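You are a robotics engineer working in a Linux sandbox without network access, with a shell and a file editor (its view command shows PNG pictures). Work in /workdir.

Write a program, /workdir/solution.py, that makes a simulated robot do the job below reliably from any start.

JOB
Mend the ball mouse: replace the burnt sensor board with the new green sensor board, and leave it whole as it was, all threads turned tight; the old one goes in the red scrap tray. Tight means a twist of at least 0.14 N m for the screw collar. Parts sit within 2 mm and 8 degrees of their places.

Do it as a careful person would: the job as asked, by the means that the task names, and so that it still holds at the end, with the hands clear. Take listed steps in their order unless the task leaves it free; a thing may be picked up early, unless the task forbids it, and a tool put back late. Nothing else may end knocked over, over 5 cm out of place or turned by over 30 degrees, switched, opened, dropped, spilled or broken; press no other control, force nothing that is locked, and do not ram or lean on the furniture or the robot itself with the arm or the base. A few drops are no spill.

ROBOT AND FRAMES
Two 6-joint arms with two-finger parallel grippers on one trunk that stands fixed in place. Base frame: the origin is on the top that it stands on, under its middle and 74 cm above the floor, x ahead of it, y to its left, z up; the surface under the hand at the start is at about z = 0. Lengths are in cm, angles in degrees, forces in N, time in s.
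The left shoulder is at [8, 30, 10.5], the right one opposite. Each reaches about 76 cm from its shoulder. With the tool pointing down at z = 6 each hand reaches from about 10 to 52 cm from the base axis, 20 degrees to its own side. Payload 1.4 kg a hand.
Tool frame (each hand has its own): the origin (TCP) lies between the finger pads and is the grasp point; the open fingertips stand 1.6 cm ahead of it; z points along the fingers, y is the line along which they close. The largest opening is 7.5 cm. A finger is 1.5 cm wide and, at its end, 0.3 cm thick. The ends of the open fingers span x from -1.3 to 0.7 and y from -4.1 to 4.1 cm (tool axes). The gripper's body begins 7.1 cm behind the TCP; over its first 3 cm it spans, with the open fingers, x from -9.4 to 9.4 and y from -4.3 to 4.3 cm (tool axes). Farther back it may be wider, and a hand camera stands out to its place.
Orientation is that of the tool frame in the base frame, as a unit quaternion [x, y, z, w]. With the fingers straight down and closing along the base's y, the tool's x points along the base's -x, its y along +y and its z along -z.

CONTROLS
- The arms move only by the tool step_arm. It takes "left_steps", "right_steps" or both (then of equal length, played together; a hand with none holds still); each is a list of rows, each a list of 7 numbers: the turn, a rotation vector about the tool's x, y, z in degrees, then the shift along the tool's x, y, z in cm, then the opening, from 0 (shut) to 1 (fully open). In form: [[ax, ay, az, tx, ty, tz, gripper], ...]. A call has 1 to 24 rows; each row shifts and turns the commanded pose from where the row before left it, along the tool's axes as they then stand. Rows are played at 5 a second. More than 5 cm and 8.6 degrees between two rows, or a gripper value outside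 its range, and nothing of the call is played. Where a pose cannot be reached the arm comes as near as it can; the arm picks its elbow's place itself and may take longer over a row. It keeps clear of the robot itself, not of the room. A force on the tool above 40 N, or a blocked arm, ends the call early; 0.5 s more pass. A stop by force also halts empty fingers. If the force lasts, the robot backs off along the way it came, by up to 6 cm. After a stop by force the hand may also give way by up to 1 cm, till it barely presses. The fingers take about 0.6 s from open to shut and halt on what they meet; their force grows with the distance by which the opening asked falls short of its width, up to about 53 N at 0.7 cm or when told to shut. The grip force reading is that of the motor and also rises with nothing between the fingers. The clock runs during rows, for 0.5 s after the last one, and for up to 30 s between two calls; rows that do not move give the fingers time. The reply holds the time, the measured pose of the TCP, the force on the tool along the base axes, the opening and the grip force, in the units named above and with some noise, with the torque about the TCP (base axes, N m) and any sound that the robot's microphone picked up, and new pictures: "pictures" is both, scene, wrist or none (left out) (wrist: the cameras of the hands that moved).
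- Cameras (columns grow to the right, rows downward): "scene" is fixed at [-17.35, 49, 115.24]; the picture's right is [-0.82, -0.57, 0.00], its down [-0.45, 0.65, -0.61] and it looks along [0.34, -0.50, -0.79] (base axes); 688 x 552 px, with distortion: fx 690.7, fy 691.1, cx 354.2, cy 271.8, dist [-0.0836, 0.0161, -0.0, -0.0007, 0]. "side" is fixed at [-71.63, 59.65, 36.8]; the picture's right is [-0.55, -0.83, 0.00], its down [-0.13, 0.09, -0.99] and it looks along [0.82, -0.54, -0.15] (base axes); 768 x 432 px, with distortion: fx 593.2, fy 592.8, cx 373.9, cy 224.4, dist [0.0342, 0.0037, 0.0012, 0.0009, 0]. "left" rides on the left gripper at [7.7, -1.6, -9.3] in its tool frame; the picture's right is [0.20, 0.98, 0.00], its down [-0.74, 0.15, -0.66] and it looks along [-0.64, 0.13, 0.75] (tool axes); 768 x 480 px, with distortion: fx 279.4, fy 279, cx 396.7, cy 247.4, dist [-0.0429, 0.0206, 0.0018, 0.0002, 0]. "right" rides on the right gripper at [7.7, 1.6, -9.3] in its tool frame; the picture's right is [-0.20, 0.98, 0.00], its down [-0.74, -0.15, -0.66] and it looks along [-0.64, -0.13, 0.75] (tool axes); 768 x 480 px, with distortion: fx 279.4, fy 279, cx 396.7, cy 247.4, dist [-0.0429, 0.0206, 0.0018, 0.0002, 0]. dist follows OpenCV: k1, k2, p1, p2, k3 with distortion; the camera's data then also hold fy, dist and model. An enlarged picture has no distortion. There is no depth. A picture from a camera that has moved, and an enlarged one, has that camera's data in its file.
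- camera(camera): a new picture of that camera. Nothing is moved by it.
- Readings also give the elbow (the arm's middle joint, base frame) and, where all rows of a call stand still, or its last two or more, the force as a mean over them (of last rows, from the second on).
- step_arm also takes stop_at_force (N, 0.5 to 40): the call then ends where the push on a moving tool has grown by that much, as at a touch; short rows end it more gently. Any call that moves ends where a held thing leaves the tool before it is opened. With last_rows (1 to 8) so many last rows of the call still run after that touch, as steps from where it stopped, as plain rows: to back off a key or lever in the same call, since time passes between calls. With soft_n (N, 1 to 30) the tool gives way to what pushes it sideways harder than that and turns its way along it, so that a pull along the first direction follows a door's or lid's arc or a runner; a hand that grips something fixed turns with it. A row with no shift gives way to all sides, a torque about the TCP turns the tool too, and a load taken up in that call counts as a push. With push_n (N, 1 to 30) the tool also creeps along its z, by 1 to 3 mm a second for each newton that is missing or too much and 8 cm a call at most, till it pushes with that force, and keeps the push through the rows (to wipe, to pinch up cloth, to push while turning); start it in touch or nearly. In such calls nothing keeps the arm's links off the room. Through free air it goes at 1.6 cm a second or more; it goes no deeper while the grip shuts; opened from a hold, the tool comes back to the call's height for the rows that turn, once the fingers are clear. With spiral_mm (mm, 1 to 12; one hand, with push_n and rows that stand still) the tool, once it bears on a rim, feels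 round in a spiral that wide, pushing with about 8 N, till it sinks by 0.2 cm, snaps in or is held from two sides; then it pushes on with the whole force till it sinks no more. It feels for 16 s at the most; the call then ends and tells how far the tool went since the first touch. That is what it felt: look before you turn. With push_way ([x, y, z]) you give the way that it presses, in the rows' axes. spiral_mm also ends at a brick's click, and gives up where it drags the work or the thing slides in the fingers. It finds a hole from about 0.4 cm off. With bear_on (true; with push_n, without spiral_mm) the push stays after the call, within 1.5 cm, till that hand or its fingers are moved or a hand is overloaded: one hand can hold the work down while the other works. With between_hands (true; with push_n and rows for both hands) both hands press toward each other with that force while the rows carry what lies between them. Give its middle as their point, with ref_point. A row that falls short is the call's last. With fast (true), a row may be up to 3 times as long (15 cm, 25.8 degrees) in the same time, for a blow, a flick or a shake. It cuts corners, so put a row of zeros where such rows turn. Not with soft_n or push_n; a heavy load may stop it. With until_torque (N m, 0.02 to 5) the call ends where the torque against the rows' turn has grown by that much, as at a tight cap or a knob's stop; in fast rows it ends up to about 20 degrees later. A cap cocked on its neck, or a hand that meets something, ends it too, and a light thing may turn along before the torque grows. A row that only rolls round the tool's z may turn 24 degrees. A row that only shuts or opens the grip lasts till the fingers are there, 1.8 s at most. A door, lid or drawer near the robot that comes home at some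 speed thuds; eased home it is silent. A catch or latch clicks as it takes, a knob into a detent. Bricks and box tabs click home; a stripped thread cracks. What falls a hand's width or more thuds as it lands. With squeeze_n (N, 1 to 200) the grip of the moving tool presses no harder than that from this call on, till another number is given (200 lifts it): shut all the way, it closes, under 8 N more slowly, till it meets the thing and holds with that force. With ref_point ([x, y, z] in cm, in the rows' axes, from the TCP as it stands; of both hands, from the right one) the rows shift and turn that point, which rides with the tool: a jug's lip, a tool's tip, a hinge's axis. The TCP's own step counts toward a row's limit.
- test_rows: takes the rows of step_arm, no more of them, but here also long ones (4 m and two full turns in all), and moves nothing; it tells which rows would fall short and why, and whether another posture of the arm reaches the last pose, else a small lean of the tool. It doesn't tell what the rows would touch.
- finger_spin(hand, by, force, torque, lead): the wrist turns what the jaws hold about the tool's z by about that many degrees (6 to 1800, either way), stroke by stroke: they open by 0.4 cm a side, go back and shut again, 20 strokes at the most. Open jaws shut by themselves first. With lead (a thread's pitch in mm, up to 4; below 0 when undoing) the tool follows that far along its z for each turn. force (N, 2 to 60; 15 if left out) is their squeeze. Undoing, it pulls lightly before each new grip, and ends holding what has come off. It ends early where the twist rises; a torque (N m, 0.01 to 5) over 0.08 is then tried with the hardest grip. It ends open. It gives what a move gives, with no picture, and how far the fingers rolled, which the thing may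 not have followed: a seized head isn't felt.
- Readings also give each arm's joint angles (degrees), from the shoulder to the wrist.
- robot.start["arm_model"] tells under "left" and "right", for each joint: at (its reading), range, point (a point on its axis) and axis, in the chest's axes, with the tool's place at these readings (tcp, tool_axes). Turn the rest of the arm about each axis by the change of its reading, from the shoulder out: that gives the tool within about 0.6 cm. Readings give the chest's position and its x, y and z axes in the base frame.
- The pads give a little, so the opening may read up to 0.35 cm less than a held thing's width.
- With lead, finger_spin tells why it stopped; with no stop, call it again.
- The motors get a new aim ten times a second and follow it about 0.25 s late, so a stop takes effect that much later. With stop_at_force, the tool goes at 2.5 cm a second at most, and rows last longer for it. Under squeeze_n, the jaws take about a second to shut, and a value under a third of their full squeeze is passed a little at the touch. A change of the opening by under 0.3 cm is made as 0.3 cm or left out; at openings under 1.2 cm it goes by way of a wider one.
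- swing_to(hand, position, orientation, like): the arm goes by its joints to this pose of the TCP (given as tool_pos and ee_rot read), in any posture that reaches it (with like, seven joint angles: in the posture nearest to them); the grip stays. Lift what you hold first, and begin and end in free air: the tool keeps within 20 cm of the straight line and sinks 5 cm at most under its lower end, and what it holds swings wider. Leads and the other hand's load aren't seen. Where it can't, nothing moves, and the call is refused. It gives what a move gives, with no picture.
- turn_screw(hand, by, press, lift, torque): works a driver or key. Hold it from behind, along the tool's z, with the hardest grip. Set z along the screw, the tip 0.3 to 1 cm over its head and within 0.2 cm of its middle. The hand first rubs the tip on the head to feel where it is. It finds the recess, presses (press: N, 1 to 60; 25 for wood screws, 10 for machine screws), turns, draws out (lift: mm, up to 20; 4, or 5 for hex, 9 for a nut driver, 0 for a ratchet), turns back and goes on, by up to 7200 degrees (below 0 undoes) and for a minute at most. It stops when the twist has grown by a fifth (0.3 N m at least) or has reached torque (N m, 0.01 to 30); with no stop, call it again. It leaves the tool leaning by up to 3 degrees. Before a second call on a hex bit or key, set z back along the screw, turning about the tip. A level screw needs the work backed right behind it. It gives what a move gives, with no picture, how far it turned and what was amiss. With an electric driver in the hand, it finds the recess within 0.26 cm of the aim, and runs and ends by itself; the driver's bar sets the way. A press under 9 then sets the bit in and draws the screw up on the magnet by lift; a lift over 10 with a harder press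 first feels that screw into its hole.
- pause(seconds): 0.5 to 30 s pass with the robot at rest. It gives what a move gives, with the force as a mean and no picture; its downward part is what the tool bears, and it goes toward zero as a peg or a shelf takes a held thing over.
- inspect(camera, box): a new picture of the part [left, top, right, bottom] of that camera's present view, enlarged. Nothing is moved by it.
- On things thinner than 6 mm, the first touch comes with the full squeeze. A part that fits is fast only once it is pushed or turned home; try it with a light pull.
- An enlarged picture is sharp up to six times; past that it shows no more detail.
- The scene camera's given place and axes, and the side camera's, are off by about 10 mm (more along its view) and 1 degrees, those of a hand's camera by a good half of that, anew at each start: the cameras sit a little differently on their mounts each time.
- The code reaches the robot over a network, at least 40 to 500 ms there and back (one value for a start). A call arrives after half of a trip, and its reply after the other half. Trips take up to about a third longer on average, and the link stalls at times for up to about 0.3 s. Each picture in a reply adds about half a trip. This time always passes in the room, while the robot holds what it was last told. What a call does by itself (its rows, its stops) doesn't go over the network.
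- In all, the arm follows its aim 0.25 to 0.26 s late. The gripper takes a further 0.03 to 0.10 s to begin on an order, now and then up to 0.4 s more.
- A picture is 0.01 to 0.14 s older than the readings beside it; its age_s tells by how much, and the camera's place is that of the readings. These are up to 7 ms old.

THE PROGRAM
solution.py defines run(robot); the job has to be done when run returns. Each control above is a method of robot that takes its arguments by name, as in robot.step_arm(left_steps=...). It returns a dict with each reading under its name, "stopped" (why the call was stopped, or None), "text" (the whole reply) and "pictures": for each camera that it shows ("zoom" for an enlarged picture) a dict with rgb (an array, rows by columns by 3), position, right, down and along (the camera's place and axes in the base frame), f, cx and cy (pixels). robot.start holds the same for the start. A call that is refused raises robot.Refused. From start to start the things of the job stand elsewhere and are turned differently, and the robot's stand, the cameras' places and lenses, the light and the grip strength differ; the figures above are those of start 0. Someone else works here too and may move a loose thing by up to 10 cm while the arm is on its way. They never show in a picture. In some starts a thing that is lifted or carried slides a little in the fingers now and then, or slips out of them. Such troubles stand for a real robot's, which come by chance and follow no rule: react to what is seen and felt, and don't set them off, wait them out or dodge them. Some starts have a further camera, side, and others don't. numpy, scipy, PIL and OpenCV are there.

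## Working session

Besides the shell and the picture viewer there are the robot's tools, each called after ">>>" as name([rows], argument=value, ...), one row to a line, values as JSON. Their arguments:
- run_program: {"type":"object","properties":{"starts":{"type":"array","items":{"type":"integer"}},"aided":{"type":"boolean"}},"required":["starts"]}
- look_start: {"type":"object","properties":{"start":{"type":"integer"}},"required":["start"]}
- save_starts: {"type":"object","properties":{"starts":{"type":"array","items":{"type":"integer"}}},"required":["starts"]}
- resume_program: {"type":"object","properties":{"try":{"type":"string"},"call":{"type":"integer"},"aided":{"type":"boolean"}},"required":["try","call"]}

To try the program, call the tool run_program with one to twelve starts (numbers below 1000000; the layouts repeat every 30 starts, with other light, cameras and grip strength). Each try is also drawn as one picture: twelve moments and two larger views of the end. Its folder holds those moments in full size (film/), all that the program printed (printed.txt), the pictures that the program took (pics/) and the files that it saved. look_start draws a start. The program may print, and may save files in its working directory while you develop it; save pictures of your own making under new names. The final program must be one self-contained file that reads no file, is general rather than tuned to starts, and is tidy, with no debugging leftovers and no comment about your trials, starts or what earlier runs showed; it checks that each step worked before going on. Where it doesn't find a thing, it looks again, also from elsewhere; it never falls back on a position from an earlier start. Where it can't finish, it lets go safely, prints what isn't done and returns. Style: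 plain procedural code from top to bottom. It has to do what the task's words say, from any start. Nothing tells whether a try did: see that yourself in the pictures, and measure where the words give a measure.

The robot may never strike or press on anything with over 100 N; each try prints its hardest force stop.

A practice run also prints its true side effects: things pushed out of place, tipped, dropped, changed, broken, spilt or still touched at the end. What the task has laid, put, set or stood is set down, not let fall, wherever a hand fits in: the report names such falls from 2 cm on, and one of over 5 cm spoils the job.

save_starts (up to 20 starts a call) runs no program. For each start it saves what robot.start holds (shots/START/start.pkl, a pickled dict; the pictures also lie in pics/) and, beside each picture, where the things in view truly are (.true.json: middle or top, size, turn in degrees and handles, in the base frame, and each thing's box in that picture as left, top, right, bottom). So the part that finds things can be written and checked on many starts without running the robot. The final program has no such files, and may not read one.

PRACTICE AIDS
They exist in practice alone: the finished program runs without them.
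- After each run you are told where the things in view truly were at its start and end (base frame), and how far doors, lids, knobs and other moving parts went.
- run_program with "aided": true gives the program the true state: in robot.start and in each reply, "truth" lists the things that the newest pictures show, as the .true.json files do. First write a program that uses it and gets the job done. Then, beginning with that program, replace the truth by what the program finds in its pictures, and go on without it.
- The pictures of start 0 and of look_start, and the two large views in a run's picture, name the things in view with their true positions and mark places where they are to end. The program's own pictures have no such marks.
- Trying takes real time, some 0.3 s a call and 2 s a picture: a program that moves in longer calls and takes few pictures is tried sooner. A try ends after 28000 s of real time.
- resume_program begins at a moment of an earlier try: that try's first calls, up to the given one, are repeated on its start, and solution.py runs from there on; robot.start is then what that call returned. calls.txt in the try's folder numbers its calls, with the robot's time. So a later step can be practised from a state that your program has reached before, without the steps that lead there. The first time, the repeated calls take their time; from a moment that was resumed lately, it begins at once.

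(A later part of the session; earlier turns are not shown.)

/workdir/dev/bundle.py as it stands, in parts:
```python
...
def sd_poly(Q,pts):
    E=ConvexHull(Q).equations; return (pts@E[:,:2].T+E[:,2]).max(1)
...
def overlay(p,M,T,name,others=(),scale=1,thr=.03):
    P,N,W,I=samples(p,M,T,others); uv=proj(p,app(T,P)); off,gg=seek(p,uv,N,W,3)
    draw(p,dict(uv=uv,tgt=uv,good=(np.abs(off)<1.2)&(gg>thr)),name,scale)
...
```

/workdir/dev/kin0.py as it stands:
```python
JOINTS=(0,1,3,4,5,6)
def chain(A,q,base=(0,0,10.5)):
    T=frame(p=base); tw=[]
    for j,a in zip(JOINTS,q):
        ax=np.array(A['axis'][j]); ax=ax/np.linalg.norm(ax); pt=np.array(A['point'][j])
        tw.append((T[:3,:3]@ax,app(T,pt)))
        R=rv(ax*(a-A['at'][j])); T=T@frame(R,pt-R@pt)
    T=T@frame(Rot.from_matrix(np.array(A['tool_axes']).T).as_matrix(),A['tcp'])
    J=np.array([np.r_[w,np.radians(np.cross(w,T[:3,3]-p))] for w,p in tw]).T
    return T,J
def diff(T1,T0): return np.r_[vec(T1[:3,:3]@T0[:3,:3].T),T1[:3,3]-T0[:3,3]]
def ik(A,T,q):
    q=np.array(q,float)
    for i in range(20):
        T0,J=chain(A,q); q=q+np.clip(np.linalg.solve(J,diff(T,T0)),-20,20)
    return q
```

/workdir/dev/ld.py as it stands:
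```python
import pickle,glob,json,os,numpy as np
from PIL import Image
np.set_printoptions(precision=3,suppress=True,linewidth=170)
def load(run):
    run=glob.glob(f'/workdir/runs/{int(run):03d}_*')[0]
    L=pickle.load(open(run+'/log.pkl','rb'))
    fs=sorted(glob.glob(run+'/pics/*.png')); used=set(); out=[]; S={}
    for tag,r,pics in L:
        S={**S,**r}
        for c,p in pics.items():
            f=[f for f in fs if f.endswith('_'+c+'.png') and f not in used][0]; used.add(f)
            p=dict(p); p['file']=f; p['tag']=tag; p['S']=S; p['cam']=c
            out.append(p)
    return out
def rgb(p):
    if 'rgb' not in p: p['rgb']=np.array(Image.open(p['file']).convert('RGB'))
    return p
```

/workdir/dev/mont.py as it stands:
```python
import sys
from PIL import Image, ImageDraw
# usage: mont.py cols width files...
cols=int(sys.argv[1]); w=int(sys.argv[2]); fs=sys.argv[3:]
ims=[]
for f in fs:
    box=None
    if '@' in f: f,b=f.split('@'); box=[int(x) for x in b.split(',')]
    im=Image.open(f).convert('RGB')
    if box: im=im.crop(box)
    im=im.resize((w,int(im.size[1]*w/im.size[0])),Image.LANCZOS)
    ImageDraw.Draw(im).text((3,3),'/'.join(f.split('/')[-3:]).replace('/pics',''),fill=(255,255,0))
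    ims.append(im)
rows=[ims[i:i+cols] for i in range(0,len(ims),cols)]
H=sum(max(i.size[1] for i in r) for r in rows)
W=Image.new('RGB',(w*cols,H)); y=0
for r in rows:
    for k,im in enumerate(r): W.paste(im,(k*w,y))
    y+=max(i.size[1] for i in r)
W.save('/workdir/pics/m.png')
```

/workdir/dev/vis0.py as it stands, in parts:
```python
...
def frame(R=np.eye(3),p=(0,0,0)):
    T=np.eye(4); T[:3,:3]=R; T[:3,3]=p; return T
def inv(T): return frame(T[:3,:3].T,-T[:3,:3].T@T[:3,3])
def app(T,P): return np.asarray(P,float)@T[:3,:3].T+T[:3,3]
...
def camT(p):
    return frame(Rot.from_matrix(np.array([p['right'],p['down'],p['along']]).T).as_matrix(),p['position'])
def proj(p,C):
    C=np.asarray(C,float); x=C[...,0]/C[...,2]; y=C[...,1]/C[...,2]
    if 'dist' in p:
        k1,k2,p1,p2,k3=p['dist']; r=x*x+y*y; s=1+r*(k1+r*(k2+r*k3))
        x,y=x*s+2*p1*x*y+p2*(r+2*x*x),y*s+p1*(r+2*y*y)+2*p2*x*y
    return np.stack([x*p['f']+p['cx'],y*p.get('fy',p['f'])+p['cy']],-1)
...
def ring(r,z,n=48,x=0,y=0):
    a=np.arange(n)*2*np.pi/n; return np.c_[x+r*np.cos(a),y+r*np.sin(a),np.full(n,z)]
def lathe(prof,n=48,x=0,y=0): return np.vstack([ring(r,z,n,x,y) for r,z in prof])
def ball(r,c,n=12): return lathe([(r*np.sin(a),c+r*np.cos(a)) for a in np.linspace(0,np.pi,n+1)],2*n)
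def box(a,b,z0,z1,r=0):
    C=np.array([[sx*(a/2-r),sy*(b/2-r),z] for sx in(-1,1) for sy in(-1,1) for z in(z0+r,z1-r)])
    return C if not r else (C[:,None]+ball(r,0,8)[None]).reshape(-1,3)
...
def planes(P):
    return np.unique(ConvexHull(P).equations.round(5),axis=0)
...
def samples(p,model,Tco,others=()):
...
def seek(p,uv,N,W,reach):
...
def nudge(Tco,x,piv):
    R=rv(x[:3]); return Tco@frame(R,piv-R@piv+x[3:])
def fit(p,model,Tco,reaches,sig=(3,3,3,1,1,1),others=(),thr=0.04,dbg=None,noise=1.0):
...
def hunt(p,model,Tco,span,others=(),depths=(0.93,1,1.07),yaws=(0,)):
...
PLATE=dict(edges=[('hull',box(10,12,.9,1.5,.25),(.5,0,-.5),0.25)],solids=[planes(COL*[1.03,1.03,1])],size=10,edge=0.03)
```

>>> run_program(starts=[23,4], aided=true)

```text
start 23: the program ran to its end; ended at 234 s after 281 calls; force stops 0; side effects: none; picture: runs/013_start23/film.png
truly, at the start (base frame, cm): green sensor board middle [38.8, 16.3, 1.6], turned -51.0 degrees; red ball middle [25.8, 1.0, 6.7], turned -90.0 degrees; screw collar middle [25.8, 1.0, 4.6], turned -90.0 degrees; red scrap tray top [27.1, -26.9, 0.4], turned -91.0 degrees; scrap tray middle [27.1, -26.9, 1.4], turned -91.0 degrees; sensor rest middle [38.8, 16.3, 0.6], turned -51.0 degrees; ball ring middle [23.8, 20.0, 0.3], turned -90.0 degrees; leaflet middle [55.9, -9.7, 13.3], turned -86.0 degrees; thumb nut middle [35.8, 58.5, 0.6], turned -90.0 degrees; mouse base middle [25.8, 1.0, 1.9], turned -90.0 degrees
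truly, at the end (base frame, cm): green sensor board middle [38.8, 16.3, 1.6], turned -51.0 degrees; red ball middle [25.8, 1.0, 6.7], turned -90.0 degrees; screw collar middle [25.8, 1.0, 4.6], turned -90.0 degrees; red scrap tray top [27.1, -26.9, 0.4], turned -91.0 degrees; ball ring middle [23.8, 20.0, 0.3], turned -90.0 degrees; mouse base middle [25.8, 1.0, 1.9], turned -90.0 degrees; sensor rest middle [38.8, 16.3, 0.6], turned -51.0 degrees; scrap tray middle [27.1, -26.9, 1.4], turned -91.0 degrees; leaflet middle [55.9, -9.7, 13.3], turned -86.0 degrees
[ 36.35   6.46 103.46  70.08  90.   -23.65] [ 36.3   6.8 103.2  70.2  89.5 -23.4]

start 4: the program ran to its end; ended at 259 s after 281 calls; force stops 0; side effects: none; picture: runs/013_start4/film.png
truly, at the start (base frame, cm): green sensor board middle [46.2, 22.0, 1.6], turned -64.0 degrees; red ball middle [30.8, 1.0, 6.7], turned -90.0 degrees; screw collar middle [30.8, 1.0, 4.6], turned -90.0 degrees; red scrap tray top [35.1, -19.1, 0.4], turned -89.0 degrees; sensor rest middle [46.2, 22.0, 0.6], turned -64.0 degrees; scrap tray middle [35.1, -19.1, 1.4], turned -89.0 degrees; ball ring middle [28.8, 20.0, 0.3], turned -90.0 degrees; volume knob middle [33.8, 54.5, 0.8], turned -90.0 degrees; leaflet middle [59.0, -5.5, 13.3], turned -101.0 degrees; thumb nut middle [40.8, 58.5, 0.6], turned -90.0 degrees; mouse base middle [30.8, 1.0, 1.9], turned -90.0 degrees; black ball seat middle [26.3, -69.0, 1.1], turned -94.0 degrees
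truly, at the end (base frame, cm): green sensor board middle [46.2, 22.0, 1.6], turned -64.0 degrees; red ball middle [30.8, 1.0, 6.7], turned -90.0 degrees; screw collar middle [30.8, 1.0, 4.6], turned -90.0 degrees; red scrap tray top [35.1, -19.1, 0.4], turned -89.0 degrees; ball ring middle [28.8, 20.0, 0.3], turned -90.0 degrees; mouse base middle [30.8, 1.0, 1.9], turned -90.0 degrees; scrap tray middle [35.1, -19.1, 1.4], turned -89.0 degrees; sensor rest middle [46.2, 22.0, 0.6], turned -64.0 degrees; leaflet middle [59.0, -5.5, 13.3], turned -101.0 degrees; black ball seat middle [26.3, -69.0, 1.1], turned -94.0 degrees; volume knob middle [33.8, 54.5, 0.8], turned -90.0 degrees
[ 36.35   6.47 103.46  70.09  90.   -23.65] [ 36.3   6.7 103.3  69.7  89.8 -23.7]
```

```bash
cd /workdir; cat dev/vis0.py dev/kin0.py > dev/vk.py; cat > dev/t4.py <<'EOF'
import sys,pickle; sys.path.insert(0,'dev')
from vk import *
try:
    import matplotlib; matplotlib.use('Agg'); import matplotlib.pyplot as plt
except Exception as e: print(e); plt=None
np.set_printoptions(precision=2,suppress=True,linewidth=200)
for run in('013_start23','013_start4'):
    A,out=pickle.load(open(f'runs/{run}/fr.pkl','rb'))
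    tag=np.array([o[0] for o in out]); qc=np.array([o[1] for o in out]); q=np.array([o[2] for o in out]); qi=np.array([ik(A,o[3],o[2]) for o in out])
    for j in range(6):
        k=tag==j
        print(j,'lag',((qc-qi)[k,j]*100).round().astype(int))
    print('rand sd',(qc-qi)[tag==6].std(0),'max',(qc-qi)[tag==6].max(0),'min',(qc-qi)[tag==6].min(0))
EOF
python dev/t4.py
```

```text
No module named 'matplotlib'
0 lag [  0  19  16  27  37  26  32  35  17  29  13   6   4  16  -2 -12 -23 -15 -25  -4  -6 -17  -1 -11  -9 -10 -20   7   5  -8   2   7  13   4  28  21  13  23  30  19]
1 lag [ -6   7  17  16  30  42  -4   9  16  29  19   7  -3 -13 -24 -14 -36 -36 -51  -5 -11 -30 -40 -18 -26 -35 -52 -64 -15 -28 -18  -6  -3  16  22  33  23  45  46  35]
2 lag [-17  15  23   7  17 -13   5   7 -10 -16  -3  -2  -2 -15  12   8   6   3  -8 -17 -27 -20 -25 -45 -53 -19  -5 -18  -7   8  11  21  27  -5 -10  14  -8  -4  -1 -27]
3 lag [  4  18   3  36   0  35  55  17  51  14 -15  -2 -30 -18 -36 -18  -2 -38  -1 -31   2   4 -23   3 -36 -11  20 -16  18 -22  15   5  19  25 -13  10 -34  -6  38 -15]
4 lag [ 43  14  44  16   1  42  14  44  30  60  30  -2 -32 -15 -45 -28 -12 -43 -16 -46 -19  -1 -31 -15 -45  -7 -48 -20 -51 -23  -5  25  -3  27   1  31  15  45  17 -10]
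5 lag [  4  37  29  19  15  26  18  23  19   6 -11  -5  -1 -25 -11   4 -25 -11  -4   5 -29 -11 -10 -10 -30 -34 -24 -28 -23 -30   0   0  30  15  24   8  12  40  15  20]
rand sd [0.17 0.21 0.17 0.2  0.21 0.17] max [0.42 0.42 0.3  0.5  0.57 0.37] min [-0.24 -0.48 -0.47 -0.35 -0.4  -0.29]
0 lag [  6  11  19  17  15  25  -5  11  21  21  24   6   8  -2 -12 -10 -20   2  -4 -14 -20  -7  -7 -13   4  -7 -17 -16  -6   7   6  14  26  24   9  22  32  29  32  22]
1 lag [ -3   6  19  23  33  16  22  31  34  43  32  21  10   1 -10 -25 -10 -17 -19 -29 -33 -26 -12 -20 -30 -41 -51  18  21  11   1  21  24  11  21  31  32  41   8  -2]
2 lag [ -4 -17 -16 -12  -3  11  19   9   5 -14 -31 -19  11  -5 -17 -26 -36 -21 -13 -17 -13 -24  -5  11  -1 -23 -25  15   6   2  13  29  24  33  28  10  21  -5   5  -9]
3 lag [ 27   6  25  -2  -5  33  13  39  10  30   2  -1  12 -28 -10  -8 -39 -14 -15 -28 -58 -12 -22 -20 -51 -32 -40 -35 -59 -41  -7  37   2  26   4  33  -3  26   6  44]
4 lag [ 16  -7  23  29  15  20  15  22  17  13 -16   1   4 -26 -56  17 -24 -17   8 -22  -8  -2 -32 -38 -13 -19 -49 -41 -26 -34   8  -8  22  28  23  29  25   8  14  35]
5 lag [ 19   5   9  41  50  18  22  68  60  43  19   1  13 -17 -22  -6   8 -24  -5   2  23 -20 -19   2  -8 -36 -34 -30 -31 -16   6  11  43  34  36  37  56  55  53  32]
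rand sd [0.14 0.22 0.23 0.19 0.19 0.2 ] max [0.35 0.67 0.43 0.35 0.36 0.5 ] min [-0.3  -0.41 -0.52 -0.46 -0.43 -0.24]
```

```bash
cd /workdir; cat > dev/t4.py <<'EOF'
import sys,pickle; sys.path.insert(0,'dev')
from vk import *
np.set_printoptions(precision=2,suppress=True,linewidth=220)
for run in('013_start23',):
    A,out=pickle.load(open(f'runs/{run}/fr.pkl','rb'))
    tag=np.array([o[0] for o in out]); qc=np.array([o[1] for o in out]); q=np.array([o[2] for o in out]); P=np.array([o[3][:3,3] for o in out])
    for j in (0,1,5):
        k=tag==j
        print('joint',j)
        for i in range(6): print(i,((q-q[0])[k,i]*10).round().astype(int))
        for i in range(3): print('xyz'[i],((P-P[0])[k,i]*100).round().astype(int))
EOF
python dev/t4.py
```

```text
joint 0
0 [  0  -1   1   1   1   3   3   4   6   7   7   7   6   4   5   5   5   3   3   0  -1  -1  -2  -2  -5  -5  -5  -9 -10 -10 -10  -9  -9  -7  -8  -6  -4  -4  -4  -2]
1 [ 0  0 -1  0  0 -2 -2 -2 -2 -2 -2 -2 -2 -3 -3 -3 -2 -3 -3 -3 -3 -3 -3 -3 -1 -2 -2 -2 -2 -2 -2 -2 -2 -2 -2 -2 -2 -2 -1 -2]
2 [ 0 -1 -1 -1 -1  0  0  0 -1  0  0  0  0  0  0  0  0  0  0  0  0  0  0  0 -4 -4 -4 -4 -2 -2 -2 -2 -2 -1 -1 -1 -1 -1 -1 -1]
3 [ 0  0  1  0  0  0  0  0  0 -1 -1 -1 -1 -1 -1 -1  0  0  0  1  0  0  1  1  3  2  2  2  0  1  1  1  1  0  1  1  1  1  1  1]
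4 [0 1 1 1 1 1 1 1 1 1 1 1 1 1 1 1 5 5 5 5 5 5 5 5 5 5 5 5 5 5 5 5 5 5 5 5 5 5 5 5]
5 [ 0  0  0  0  0 -1 -1 -1  0  1  1  1  1 -1 -1 -1  0  0  0  1  1  1  0  0  1  0  0  0  0  0  0  0  0  1  1  2  1  1  1  2]
x [  0   1  -3  -1  -1  -7 -10 -10 -15 -14 -15 -15 -13 -10 -10  -8  -8   0   0   2   8   7  11  11  22  26  26  35  35  34  34  31  32  24  25  19  16  16  16  10]
y [  0   5   0  -1  -1  -6  -7 -10 -24 -28 -27 -25 -21 -13 -14 -15  -6   4   4  14  19  19  28  28  29  29  29  43  48  50  50  50  47  41  44  38  31  31  29  21]
z [ 0  2  8  7  8 11 10 11 13  9 10 12 12 15 14 13 13 13 12 13 13 13 17 17 24 25 25 24 16 16 16 17 16 14 13 14 13 13 12 11]
joint 1
0 [-3 -3 -3 -3  0 -1  0 -1 -1 -1 -1 -1 -1 -1 -1 -1 -1 -1 -3 -2 -2 -2 -2 -1 -1 -1 -2 -2  0 -1 -1 -2 -1 -1  0 -1 -1  0 -1 -2]
1 [ -2  -2  -2  -1  -1  -1   4   4   4   4   4   4   4   4   4   3   3   3   3  -3  -2  -2  -2  -6  -6  -6  -6  -6 -11 -11 -11 -11 -11 -11 -11 -11 -10 -10 -10  -8]
2 [-1  0  0  0  2  2  0  0  1  1  1  1  1  1  0  0  0  0 -2 -1 -1 -1 -1 -1 -1 -1 -2 -1  0  0  0  1  1  1  3  3  3  3  3  3]
3 [ 1 -1 -1 -2 -3 -3  0  0 -2 -1 -1  0  0  0  2 -2 -1 -1  1  0  0  2  2  0  0  0  2  1 -1  0  0 -2 -1 -1 -3 -3 -1 -1 -2 -1]
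4 [5 5 5 5 5 5 5 5 5 5 5 5 5 5 5 5 5 5 5 5 5 5 5 5 5 5 5 5 5 5 5 5 5 5 5 5 7 7 7 5]
5 [ 1  1  1  1  3  3  0  0  0  0  0  0  0  0  0  0  0  0 -1  0 -1 -1 -1  0  0  0  0  0  0  0  0  0  0  0  1  1  2  1  1  0]
x [12 14 14 16  8  8  6  6  7  6  6  3  3  3  1 13 10 10 15 14 13  9  9 15 14 15 12 12 10 11 11 14 11 11  3  4  5  3  9  3]
y [24 23 23 17 11 13 16 19 19 20 20 22 22 22 26 16 19 19 21 17 19 22 22 12 13 15 21 19 11 17 17 16 14 14 18 20 25 23 24 24]
z [ 11   8   8   7  -3  -3 -14 -14 -21 -21 -20 -19 -19 -19 -13 -13 -12 -12  -3  16  16  19  19  32  32  32  35  34  48  48  48  45  45  45  33  33  33  33  32  22]
joint 5
0 [-2 -1 -1  0 -1  0 -1 -1 -1 -1  0 -1 -2 -1 -1  0 -1 -1 -1 -1 -1 -2 -1 -2 -1  0 -1  1  0  0  0 -1 -1  0 -1  0 -1 -1  0  0]
1 [-4 -4 -4 -4 -4 -4 -2 -3 -3 -2 -3 -2 -2 -3 -2 -3 -3 -2 -2 -2 -3 -2 -3 -2 -3 -3 -2 -2 -2 -3 -2 -2 -3 -3 -3 -3 -3 -3 -3 -3]
2 [ 1  1  1  1  1  1  0  0  0  0  0  0  0  0  0  0  0  0  0  0  0  0  0 -1 -1 -1 -1 -2 -2 -1 -2 -2 -1 -1  0  0  0  0  0  0]
3 [ 0  0  0  0  0  0  0  0  0  0  0  0  0  0  0  0  0  0  0  0  0  0  0  1  1  1  1  1  1  1  1  1 -1  0  0  0  0  0  0  0]
4 [5 6 6 6 6 6 6 6 6 6 6 6 6 6 6 6 6 6 6 6 6 6 6 6 6 6 6 6 6 6 6 6 6 6 6 6 6 6 6 6]
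5 [  3   3   7  11  14  16  20  22  25  30  29  25  21  21  16  12  12   8   4   0   0  -5  -8 -11 -12 -14 -19 -20 -24 -27 -27 -24 -24 -19 -17 -13  -9 -10  -5  -2]
x [  2   3   1  -5  -3  -7  -2  -3  -5  -9 -11  -6  -1  -3   0   0   2   5   8  10   9  13  13  18  20  20  24  22  25  26  26  25  29  23  18  13  13  13   7   7]
y [23 20 20 13 18 12 12 11 10  8  4  9 13 10 13  8 13 16 18 19 17 22 19 29 20 19 22 17 23 23 23 24 22 20 24 21 22 21 15 16]
z [12 12 12 14 14 14 13 14 14 13 13 13 13 13 13 14 13 13 13 14 15 15 15 17 17 17 16 17 19 19 19 19 15 17 14 14 13 14 13 12]
```

```bash
cd /workdir; ls shots/0/pics; python dev/mont.py 5 384 $(for i in $(seq 0 29); do ls shots/$i/pics/*left.png; done)
```

```text
000_left.json
000_left.png
000_left.true.json
000_right.json
000_right.png
000_right.true.json
000_scene.json
000_scene.png
000_scene.true.json
000_side.json
000_side.png
000_side.true.json
```

View /workdir/pics/m.png

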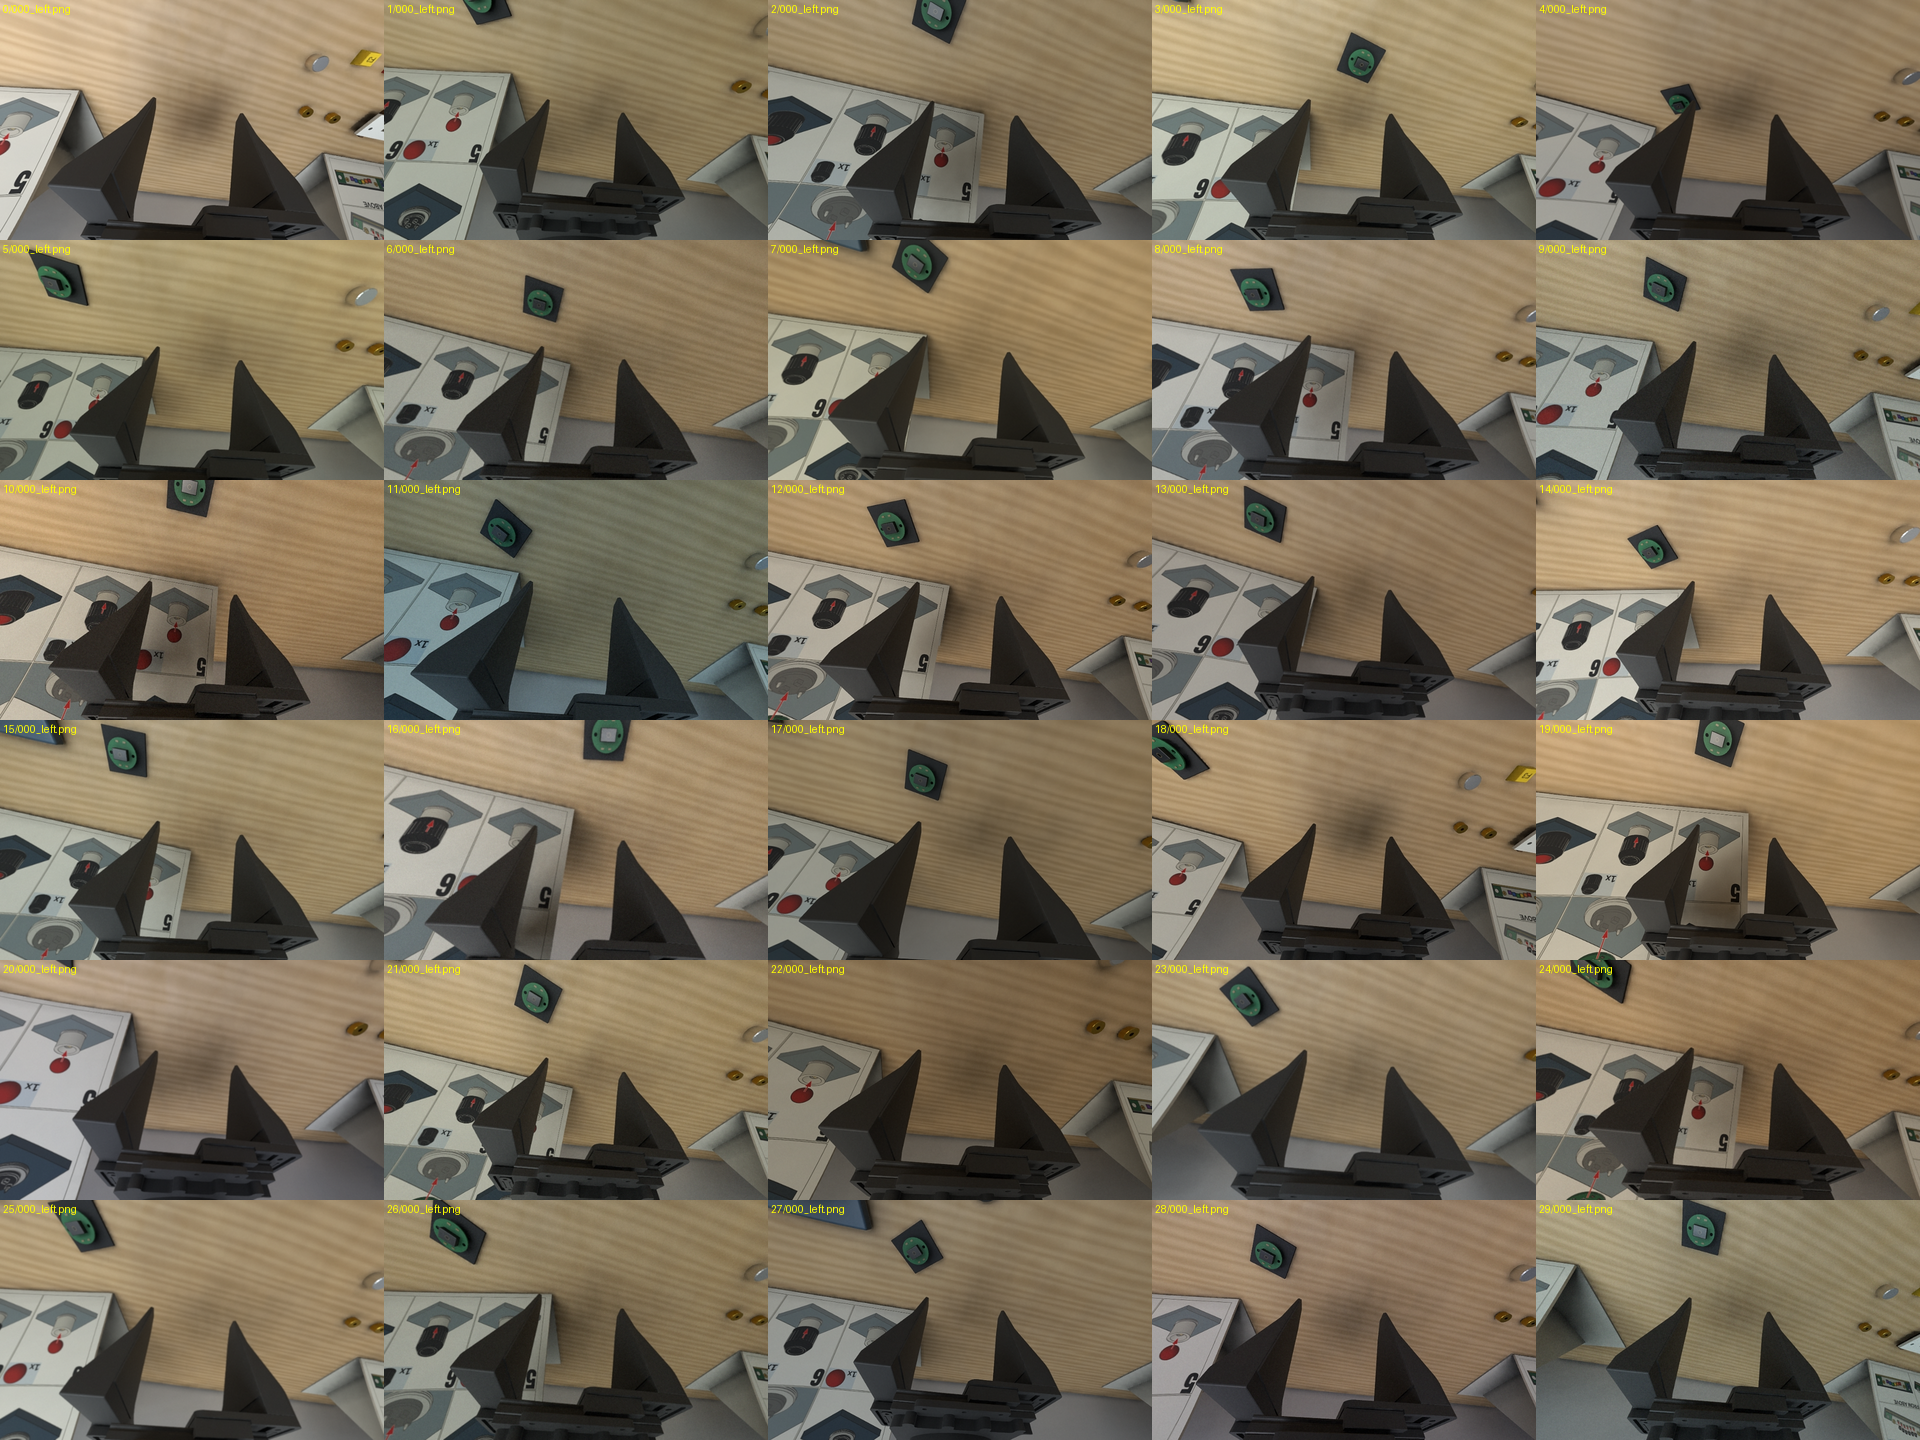

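```bash
cd /workdir; cat > dev/bundle2.py <<'EOF'
from vis0 import *
from bundle import sd_poly, overlay, toolT
def bundle2(build,g,free,views,reaches=(6,4,3),thr=0.03,gw=1.0,pw=1.0):
    """views: list of [[(p,key)...],Tco]; build(g)->dict key->model"""
    g=dict(g); g0=dict(g)
    for reach in reaches:
        M=build(g); obs=[]
        for ps,T in views:
            o=[]
            for p,key in ps:
                P,N,W,I=samples(p,M[key],T,p.get('others',())); uv=proj(p,app(T,P)); off,gg=seek(p,uv,N,W,reach); k=gg>thr
                o.append(((uv+N*off[:,None])[k],I[k]))
            obs.append(o)
        def rview(M,j,x):
            ps,T=views[j]; T=nudge(T,x,np.zeros(3)); out=[]
            for (p,key),(tg,I) in zip(ps,obs[j]):
                r=np.zeros(len(I))
                for i in np.unique(I): r[I==i]=sd_poly(proj(p,app(T,M[key]['edges'][i][1])),tg[I==i])
                out.append(r)
            return np.concatenate(out)
        X=np.zeros((len(views),6)); v=np.array([g[k] for k in free]); v0=np.array([g0[k] for k in free])
        for it in range(3):
            Ms=[build({**g,**dict(zip(free,v+e*1e-3))}) for e in np.vstack([np.zeros(len(v)),np.eye(len(v))])]
            n=len(v)+X.size; A=np.zeros((n,n)); b=np.zeros(n); rs=[]
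            for j in range(len(views)):
                r=rview(Ms[0],j,X[j]); rs.append(r)
                J=np.stack([(rview(m,j,X[j])-r)/1e-3 for m in Ms[1:]]+[(rview(Ms[0],j,X[j]+e*1e-3)-r)/1e-3 for e in np.eye(6)],1)
                w=1/(1+(r/max(.6,reach/5))**2)**(2 if reach<5 else 1); ix=np.r_[np.arange(len(v)),len(v)+6*j+np.arange(6)]
                A[np.ix_(ix,ix)]+=J.T@(J*w[:,None]); b[ix]+=J.T@(w*r)
            pr=np.r_[np.full(len(v),gw*25.),np.full(X.size,pw)]; A+=np.diag(pr); b+=pr*np.r_[v-v0,X.ravel()]
            d=-np.linalg.solve(A,b); v=v+d[:len(v)]; X+=d[len(v):].reshape(-1,6)
        g.update(zip(free,map(float,v)))
        for j,vw in enumerate(views): vw[1]=nudge(vw[1],X[j],np.zeros(3))
    sd=np.sqrt(np.diag(np.linalg.inv(A)))[:len(v)]*.5
    print(' '.join(f'{k}={g[k]:.3f}({s:.3f})' for k,s in zip(free,sd)))
    lab=np.concatenate([[f'{key}{i}' for i in I] for (ps,T),o in zip(views,obs) for (p,key),(tg,I) in zip(ps,o)]); allr=np.concatenate(rs)
    print('n/median/mad:',[(str(i),int((lab==i).sum()),round(float(np.median(allr[lab==i])),2),round(float(np.median(np.abs(allr[lab==i]))),2)) for i in np.unique(lab)])
    return g
def rect(a,b,z,x=0,y=0): return np.array([[x+sx*a/2,y+sy*b/2,z] for sx,sy in((1,1),(-1,1),(-1,-1),(1,-1))])
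EOF
cat > dev/t5.py <<'EOF'
import sys; sys.path.insert(0,'dev')
from ld import *; from bundle2 import *
BL=(.5,0,-.5); DK=(1/3,1/3,1/3); BR=(-1/3,-1/3,-1/3); RED=(-.6,.3,.3); ANY=(0,0,0); YEL=(-.3,-.3,.6); BRN=(-.5,0,.5)
L=load(12); views=[]; last=None
PL=dict(PLATE,solids=[planes(lathe([(2.6,1.5),(2.6,6),(1,8.4)]))])
for p in L:
    if p['tag']=='plate': last=p
    if p['tag'] in('m_ball','m_seat','m_lens','m_burnt','m_bare'):
        q=rgb(last); rgb(p); T=inv(camT(q))@frame(p=[25.8,1,0]); T,s=hunt(q,PL,T,4); T,k=fit(q,PL,T,(20,10,5,3),thr=.02)
        print(p['tag'],round(s,2),round(k,2),np.abs(camT(p)-camT(q)).max())
        views.append([[(q,'plate'),(p,p['tag'])],T])
pickle.dump(views,open('dev/v12.pkl','wb'))
EOF
python dev/t5.py
cat > dev/t6.py <<'EOF'
import sys; sys.path.insert(0,'dev')
from ld import *; from bundle2 import *
BL=(.5,0,-.5); DK=(1/3,1/3,1/3); BR=(-1/3,-1/3,-1/3); RED=(-.6,.3,.3); ANY=(0,0,0); YEL=(-.3,-.3,.6); BRN=(-.5,0,.5)
views=pickle.load(open('dev/v12.pkl','rb'))
def build(g):
    M={}
    M['plate']=dict(edges=[('hull',box(10,g['b'],.9,1.5,.25),BL,.25)],solids=[planes(lathe([(2.6,1.5),(2.6,6),(1,8.4)]))])
    disc=lathe([(g['dr'],g['tz']),(g['dr'],g['dz'])],64)
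    boss=[('loop',ring(g['tr'],g['tz'],64),ANY,.15),('hull',disc,DK,.12)]
    M['m_bare']=dict(edges=boss,solids=[planes(disc)])
    brd=lathe([(g['br'],3.3),(g['br'],g['bz'])],64); chip=box(g['cx'],g['cy'],g['bz'],g['cz'],.04)
    pads=[('loop',rect(g['pa'],g['pb'],g['bz'],sx*g['px'],sy*g['py']),BR,.06) for sx in(-1,1) for sy in(-1,1)]
    holes=[('loop',ring(g['hr'],g['bz'],24,0,s*g['hy']),DK,.06) for s in(-1,1)]
    M['m_burnt']=dict(edges=boss+[('hull',brd,BRN,.12),('hull',chip,(.7,0,-.3),.08),('loop',ring(g['gr'],g['cz'],32),BR,.06)]+pads+holes,solids=[planes(disc),planes(brd),planes(chip)])
    lens=box(g['lx'],g['ly'],g['l0'],g['l1'],.05)
    M['m_lens']=dict(edges=boss+[('hull',lens,YEL,.08),('loop',ring(g['er'],g['l1'],32),DK,.06)],solids=[planes(disc),planes(brd),planes(lens)])
    cup=lathe([(g['ur'],2.3),(g['ur'],g['uz'])],64)
    M['m_seat']=dict(edges=[('loop',ring(g['ur'],g['uz'],64),BR,.15),('loop',ring(g['ui'],g['uz'],64),ANY,.15),('loop',ring(g['uh'],g['uhz'],48),DK,.1)],solids=[])
    M['m_ball']=dict(edges=[('loop',ring(g['ur'],g['uz'],64),BR,.15),('hull',ball(g['rr'],g['rz'],16),RED,.15)],solids=[planes(ball(g['rr'],g['rz']))])
    return M
g=dict(b=12,tr=2.45,tz=2.3,dr=1.75,dz=2.8,br=1.65,bz=3.45,cx=1.2,cy=1.4,cz=4.2,pa=.18,pb=.3,px=1.25,py=.4,hr=.18,hy=1.27,gr=.17,lx=1.9,ly=2.1,l0=3.5,l1=4.4,er=.38,ur=2.4,uz=6,ui=1.65,uh=.8,uhz=4.95,rr=1.7,rz=6.7)
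g=bundle2(build,g,list(g),views,(12,8,5,3,3))
pickle.dump((g,views),open('dev/g12.pkl','wb'))
M=build(g)
for k,(ps,T) in enumerate(views): overlay(ps[1][0],M[ps[1][1]],T,f'pics/d{k}.png')
EOF
time python dev/t6.py;  python dev/mont.py 3 640 pics/d{0,3,4,6,7,9,10,12,15}.png
```

```text
m_ball 0.98 1.0 0.00999999999999801
m_ball 0.87 1.0 0.00011759643481348836
m_ball 0.96 1.0 0.010000000000000009
m_seat 0.95 0.99 0.010000000000001563
m_seat 0.9 1.0 0.010000000000001563
m_seat 0.95 1.0 0.019999999999999962
m_lens 0.94 0.96 0.010000000000000675
m_lens 0.89 1.0 0.009999999999999787
m_lens 0.88 0.85 0.0002059095266775668
m_burnt 0.91 0.96 0.019999999999999574
m_burnt 0.87 0.9 0.009999999999999787
m_burnt 0.85 0.85 0.0002223812851500917
m_bare 0.89 0.95 0.009999999999999787
m_bare 0.91 0.96 0.009999999999999787
m_bare 0.9 0.93 0.009999999999999787
m_bare 0.88 0.9 0.019999999999999574
m_bare 0.63 0.93 0.04999999999999716
b=12.024(0.002) tr=2.505(0.001) tz=2.239(0.002) dr=1.829(0.000) dz=2.676(0.003) br=1.676(0.001) bz=3.346(0.004) cx=1.157(0.002) cy=1.585(0.002) cz=4.057(0.004) pa=0.163(0.003) pb=0.353(0.004) px=1.276(0.002) py=0.409(0.002) hr=0.185(0.001) hy=1.294(0.001) gr=0.212(0.001) lx=1.946(0.002) ly=2.146(0.002) l0=3.398(0.004) l1=4.452(0.003) er=0.394(0.001) ur=2.438(0.001) uz=5.904(0.006) ui=1.722(0.001) uh=0.800(0.001) uhz=4.986(0.006) rr=1.672(0.001) rz=6.729(0.007)
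n/median/mad: [('m_ball0', 265, 0.02, 0.17), ('m_ball1', 248, -0.03, 0.64), ('m_bare0', 518, -0.01, 0.22), ('m_bare1', 498, 0.01, 0.18), ('m_burnt0', 310, -0.05, 0.4), ('m_burnt1', 195, -0.08, 0.73), ('m_burnt10', 46, 0.01, 0.24), ('m_burnt2', 212, -0.75, 1.21), ('m_burnt3', 203, 0.02, 0.29), ('m_burnt4', 66, 0.02, 0.3), ('m_burnt5', 29, -0.02, 2.12), ('m_burnt6', 31, -0.01, 1.87), ('m_burnt7', 42, 0.3, 1.94), ('m_burnt8', 37, -0.0, 1.78), ('m_burnt9', 46, -0.0, 0.34), ('m_lens0', 283, 0.05, 0.2), ('m_lens1', 194, -0.07, 0.19), ('m_lens2', 373, -0.01, 0.54), ('m_lens3', 123, -0.01, 0.08), ('m_seat0', 306, 0.0, 0.19), ('m_seat1', 211, -0.02, 0.17), ('m_seat2', 150, 0.0, 0.16), ('plate0', 2412, -0.0, 0.13)]
real	0m12.636s
user	0m12.387s
sys	0m0.540s
```

View /workdir/pics/m.png

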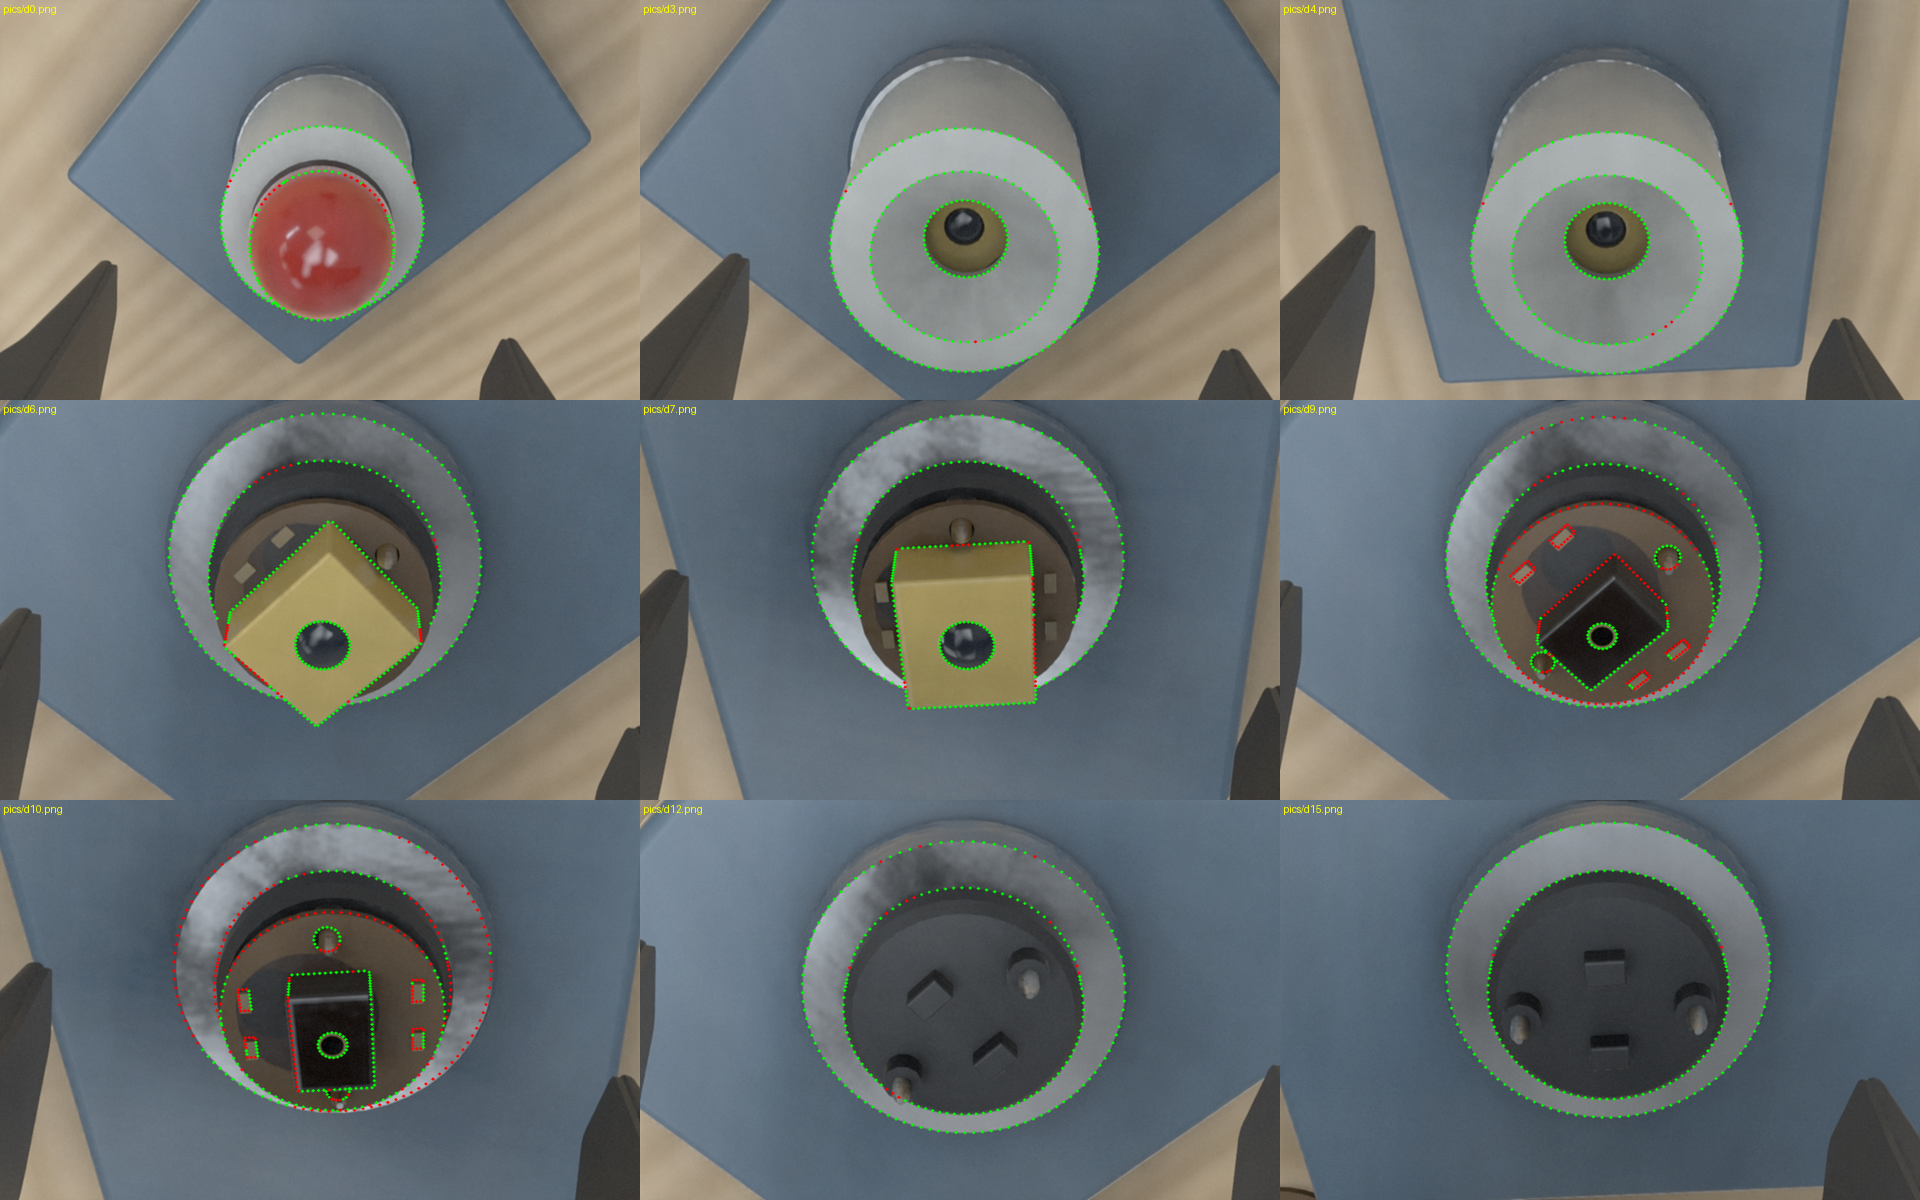

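```bash
cd /workdir; P=runs/006_start23/pics; python dev/mont.py 3 640 $P/{124,128,133,137,144,149}_zoom.png shots/{3,11,20}/pics/000_right.png; python -c "
import json
for t in json.load(open('shots/23/pics/000_scene.true.json'))['things']: print({k:v for k,v in t.items() if k!='box'})"
```

```text
{'name': 'green sensor board', 'centre': [38.8, 16.3, 1.6], 'size': [3.3, 3.3, 0.9], 'yaw': -51.0, 'tilt': 0, 'foot_top_z': [1.2, 2.1]}
{'name': 'red ball', 'centre': [25.8, 1.0, 6.7], 'size': [3.4, 3.4, 3.4], 'yaw': -90.0, 'tilt': 0, 'foot_top_z': [5.0, 8.4]}
{'name': 'screw collar', 'centre': [25.8, 1.0, 4.6], 'size': [5.9, 5.9, 5.9], 'yaw': -90.0, 'tilt': 0, 'foot_top_z': [1.6, 7.5]}
{'name': 'red scrap tray', 'top': [27.1, -26.9, 0.4], 'size': [10.4, 8.4], 'yaw': -91.0}
{'name': 'scrap tray', 'centre': [27.1, -26.9, 1.4], 'size': [11.0, 9.0, 2.8], 'yaw': -91.0, 'tilt': 0, 'foot_top_z': [0.0, 2.8]}
{'name': 'sensor rest', 'centre': [38.8, 16.3, 0.6], 'size': [5.0, 5.0, 1.2], 'yaw': -51.0, 'tilt': 0, 'foot_top_z': [0.0, 1.2]}
{'name': 'ball ring', 'centre': [23.8, 20.0, 0.3], 'size': [4.0, 4.0, 0.6], 'yaw': -90.0, 'tilt': 0, 'foot_top_z': [0.0, 0.6]}
{'name': 'leaflet', 'centre': [55.9, -9.7, 13.3], 'size': [42.0, 19.3, 26.5], 'yaw': -86.0, 'tilt': 0, 'foot_top_z': [0.0, 26.5]}
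{'name': 'thumb nut', 'centre': [35.8, 58.5, 0.6], 'size': [1.8, 1.8, 1.2], 'yaw': -90.0, 'tilt': 0, 'foot_top_z': [0.0, 1.2]}
{'name': 'mouse base', 'centre': [25.8, 1.0, 1.9], 'size': [12.0, 10.0, 3.8], 'yaw': -90.0, 'tilt': 0, 'foot_top_z': [0.0, 3.8]}
```

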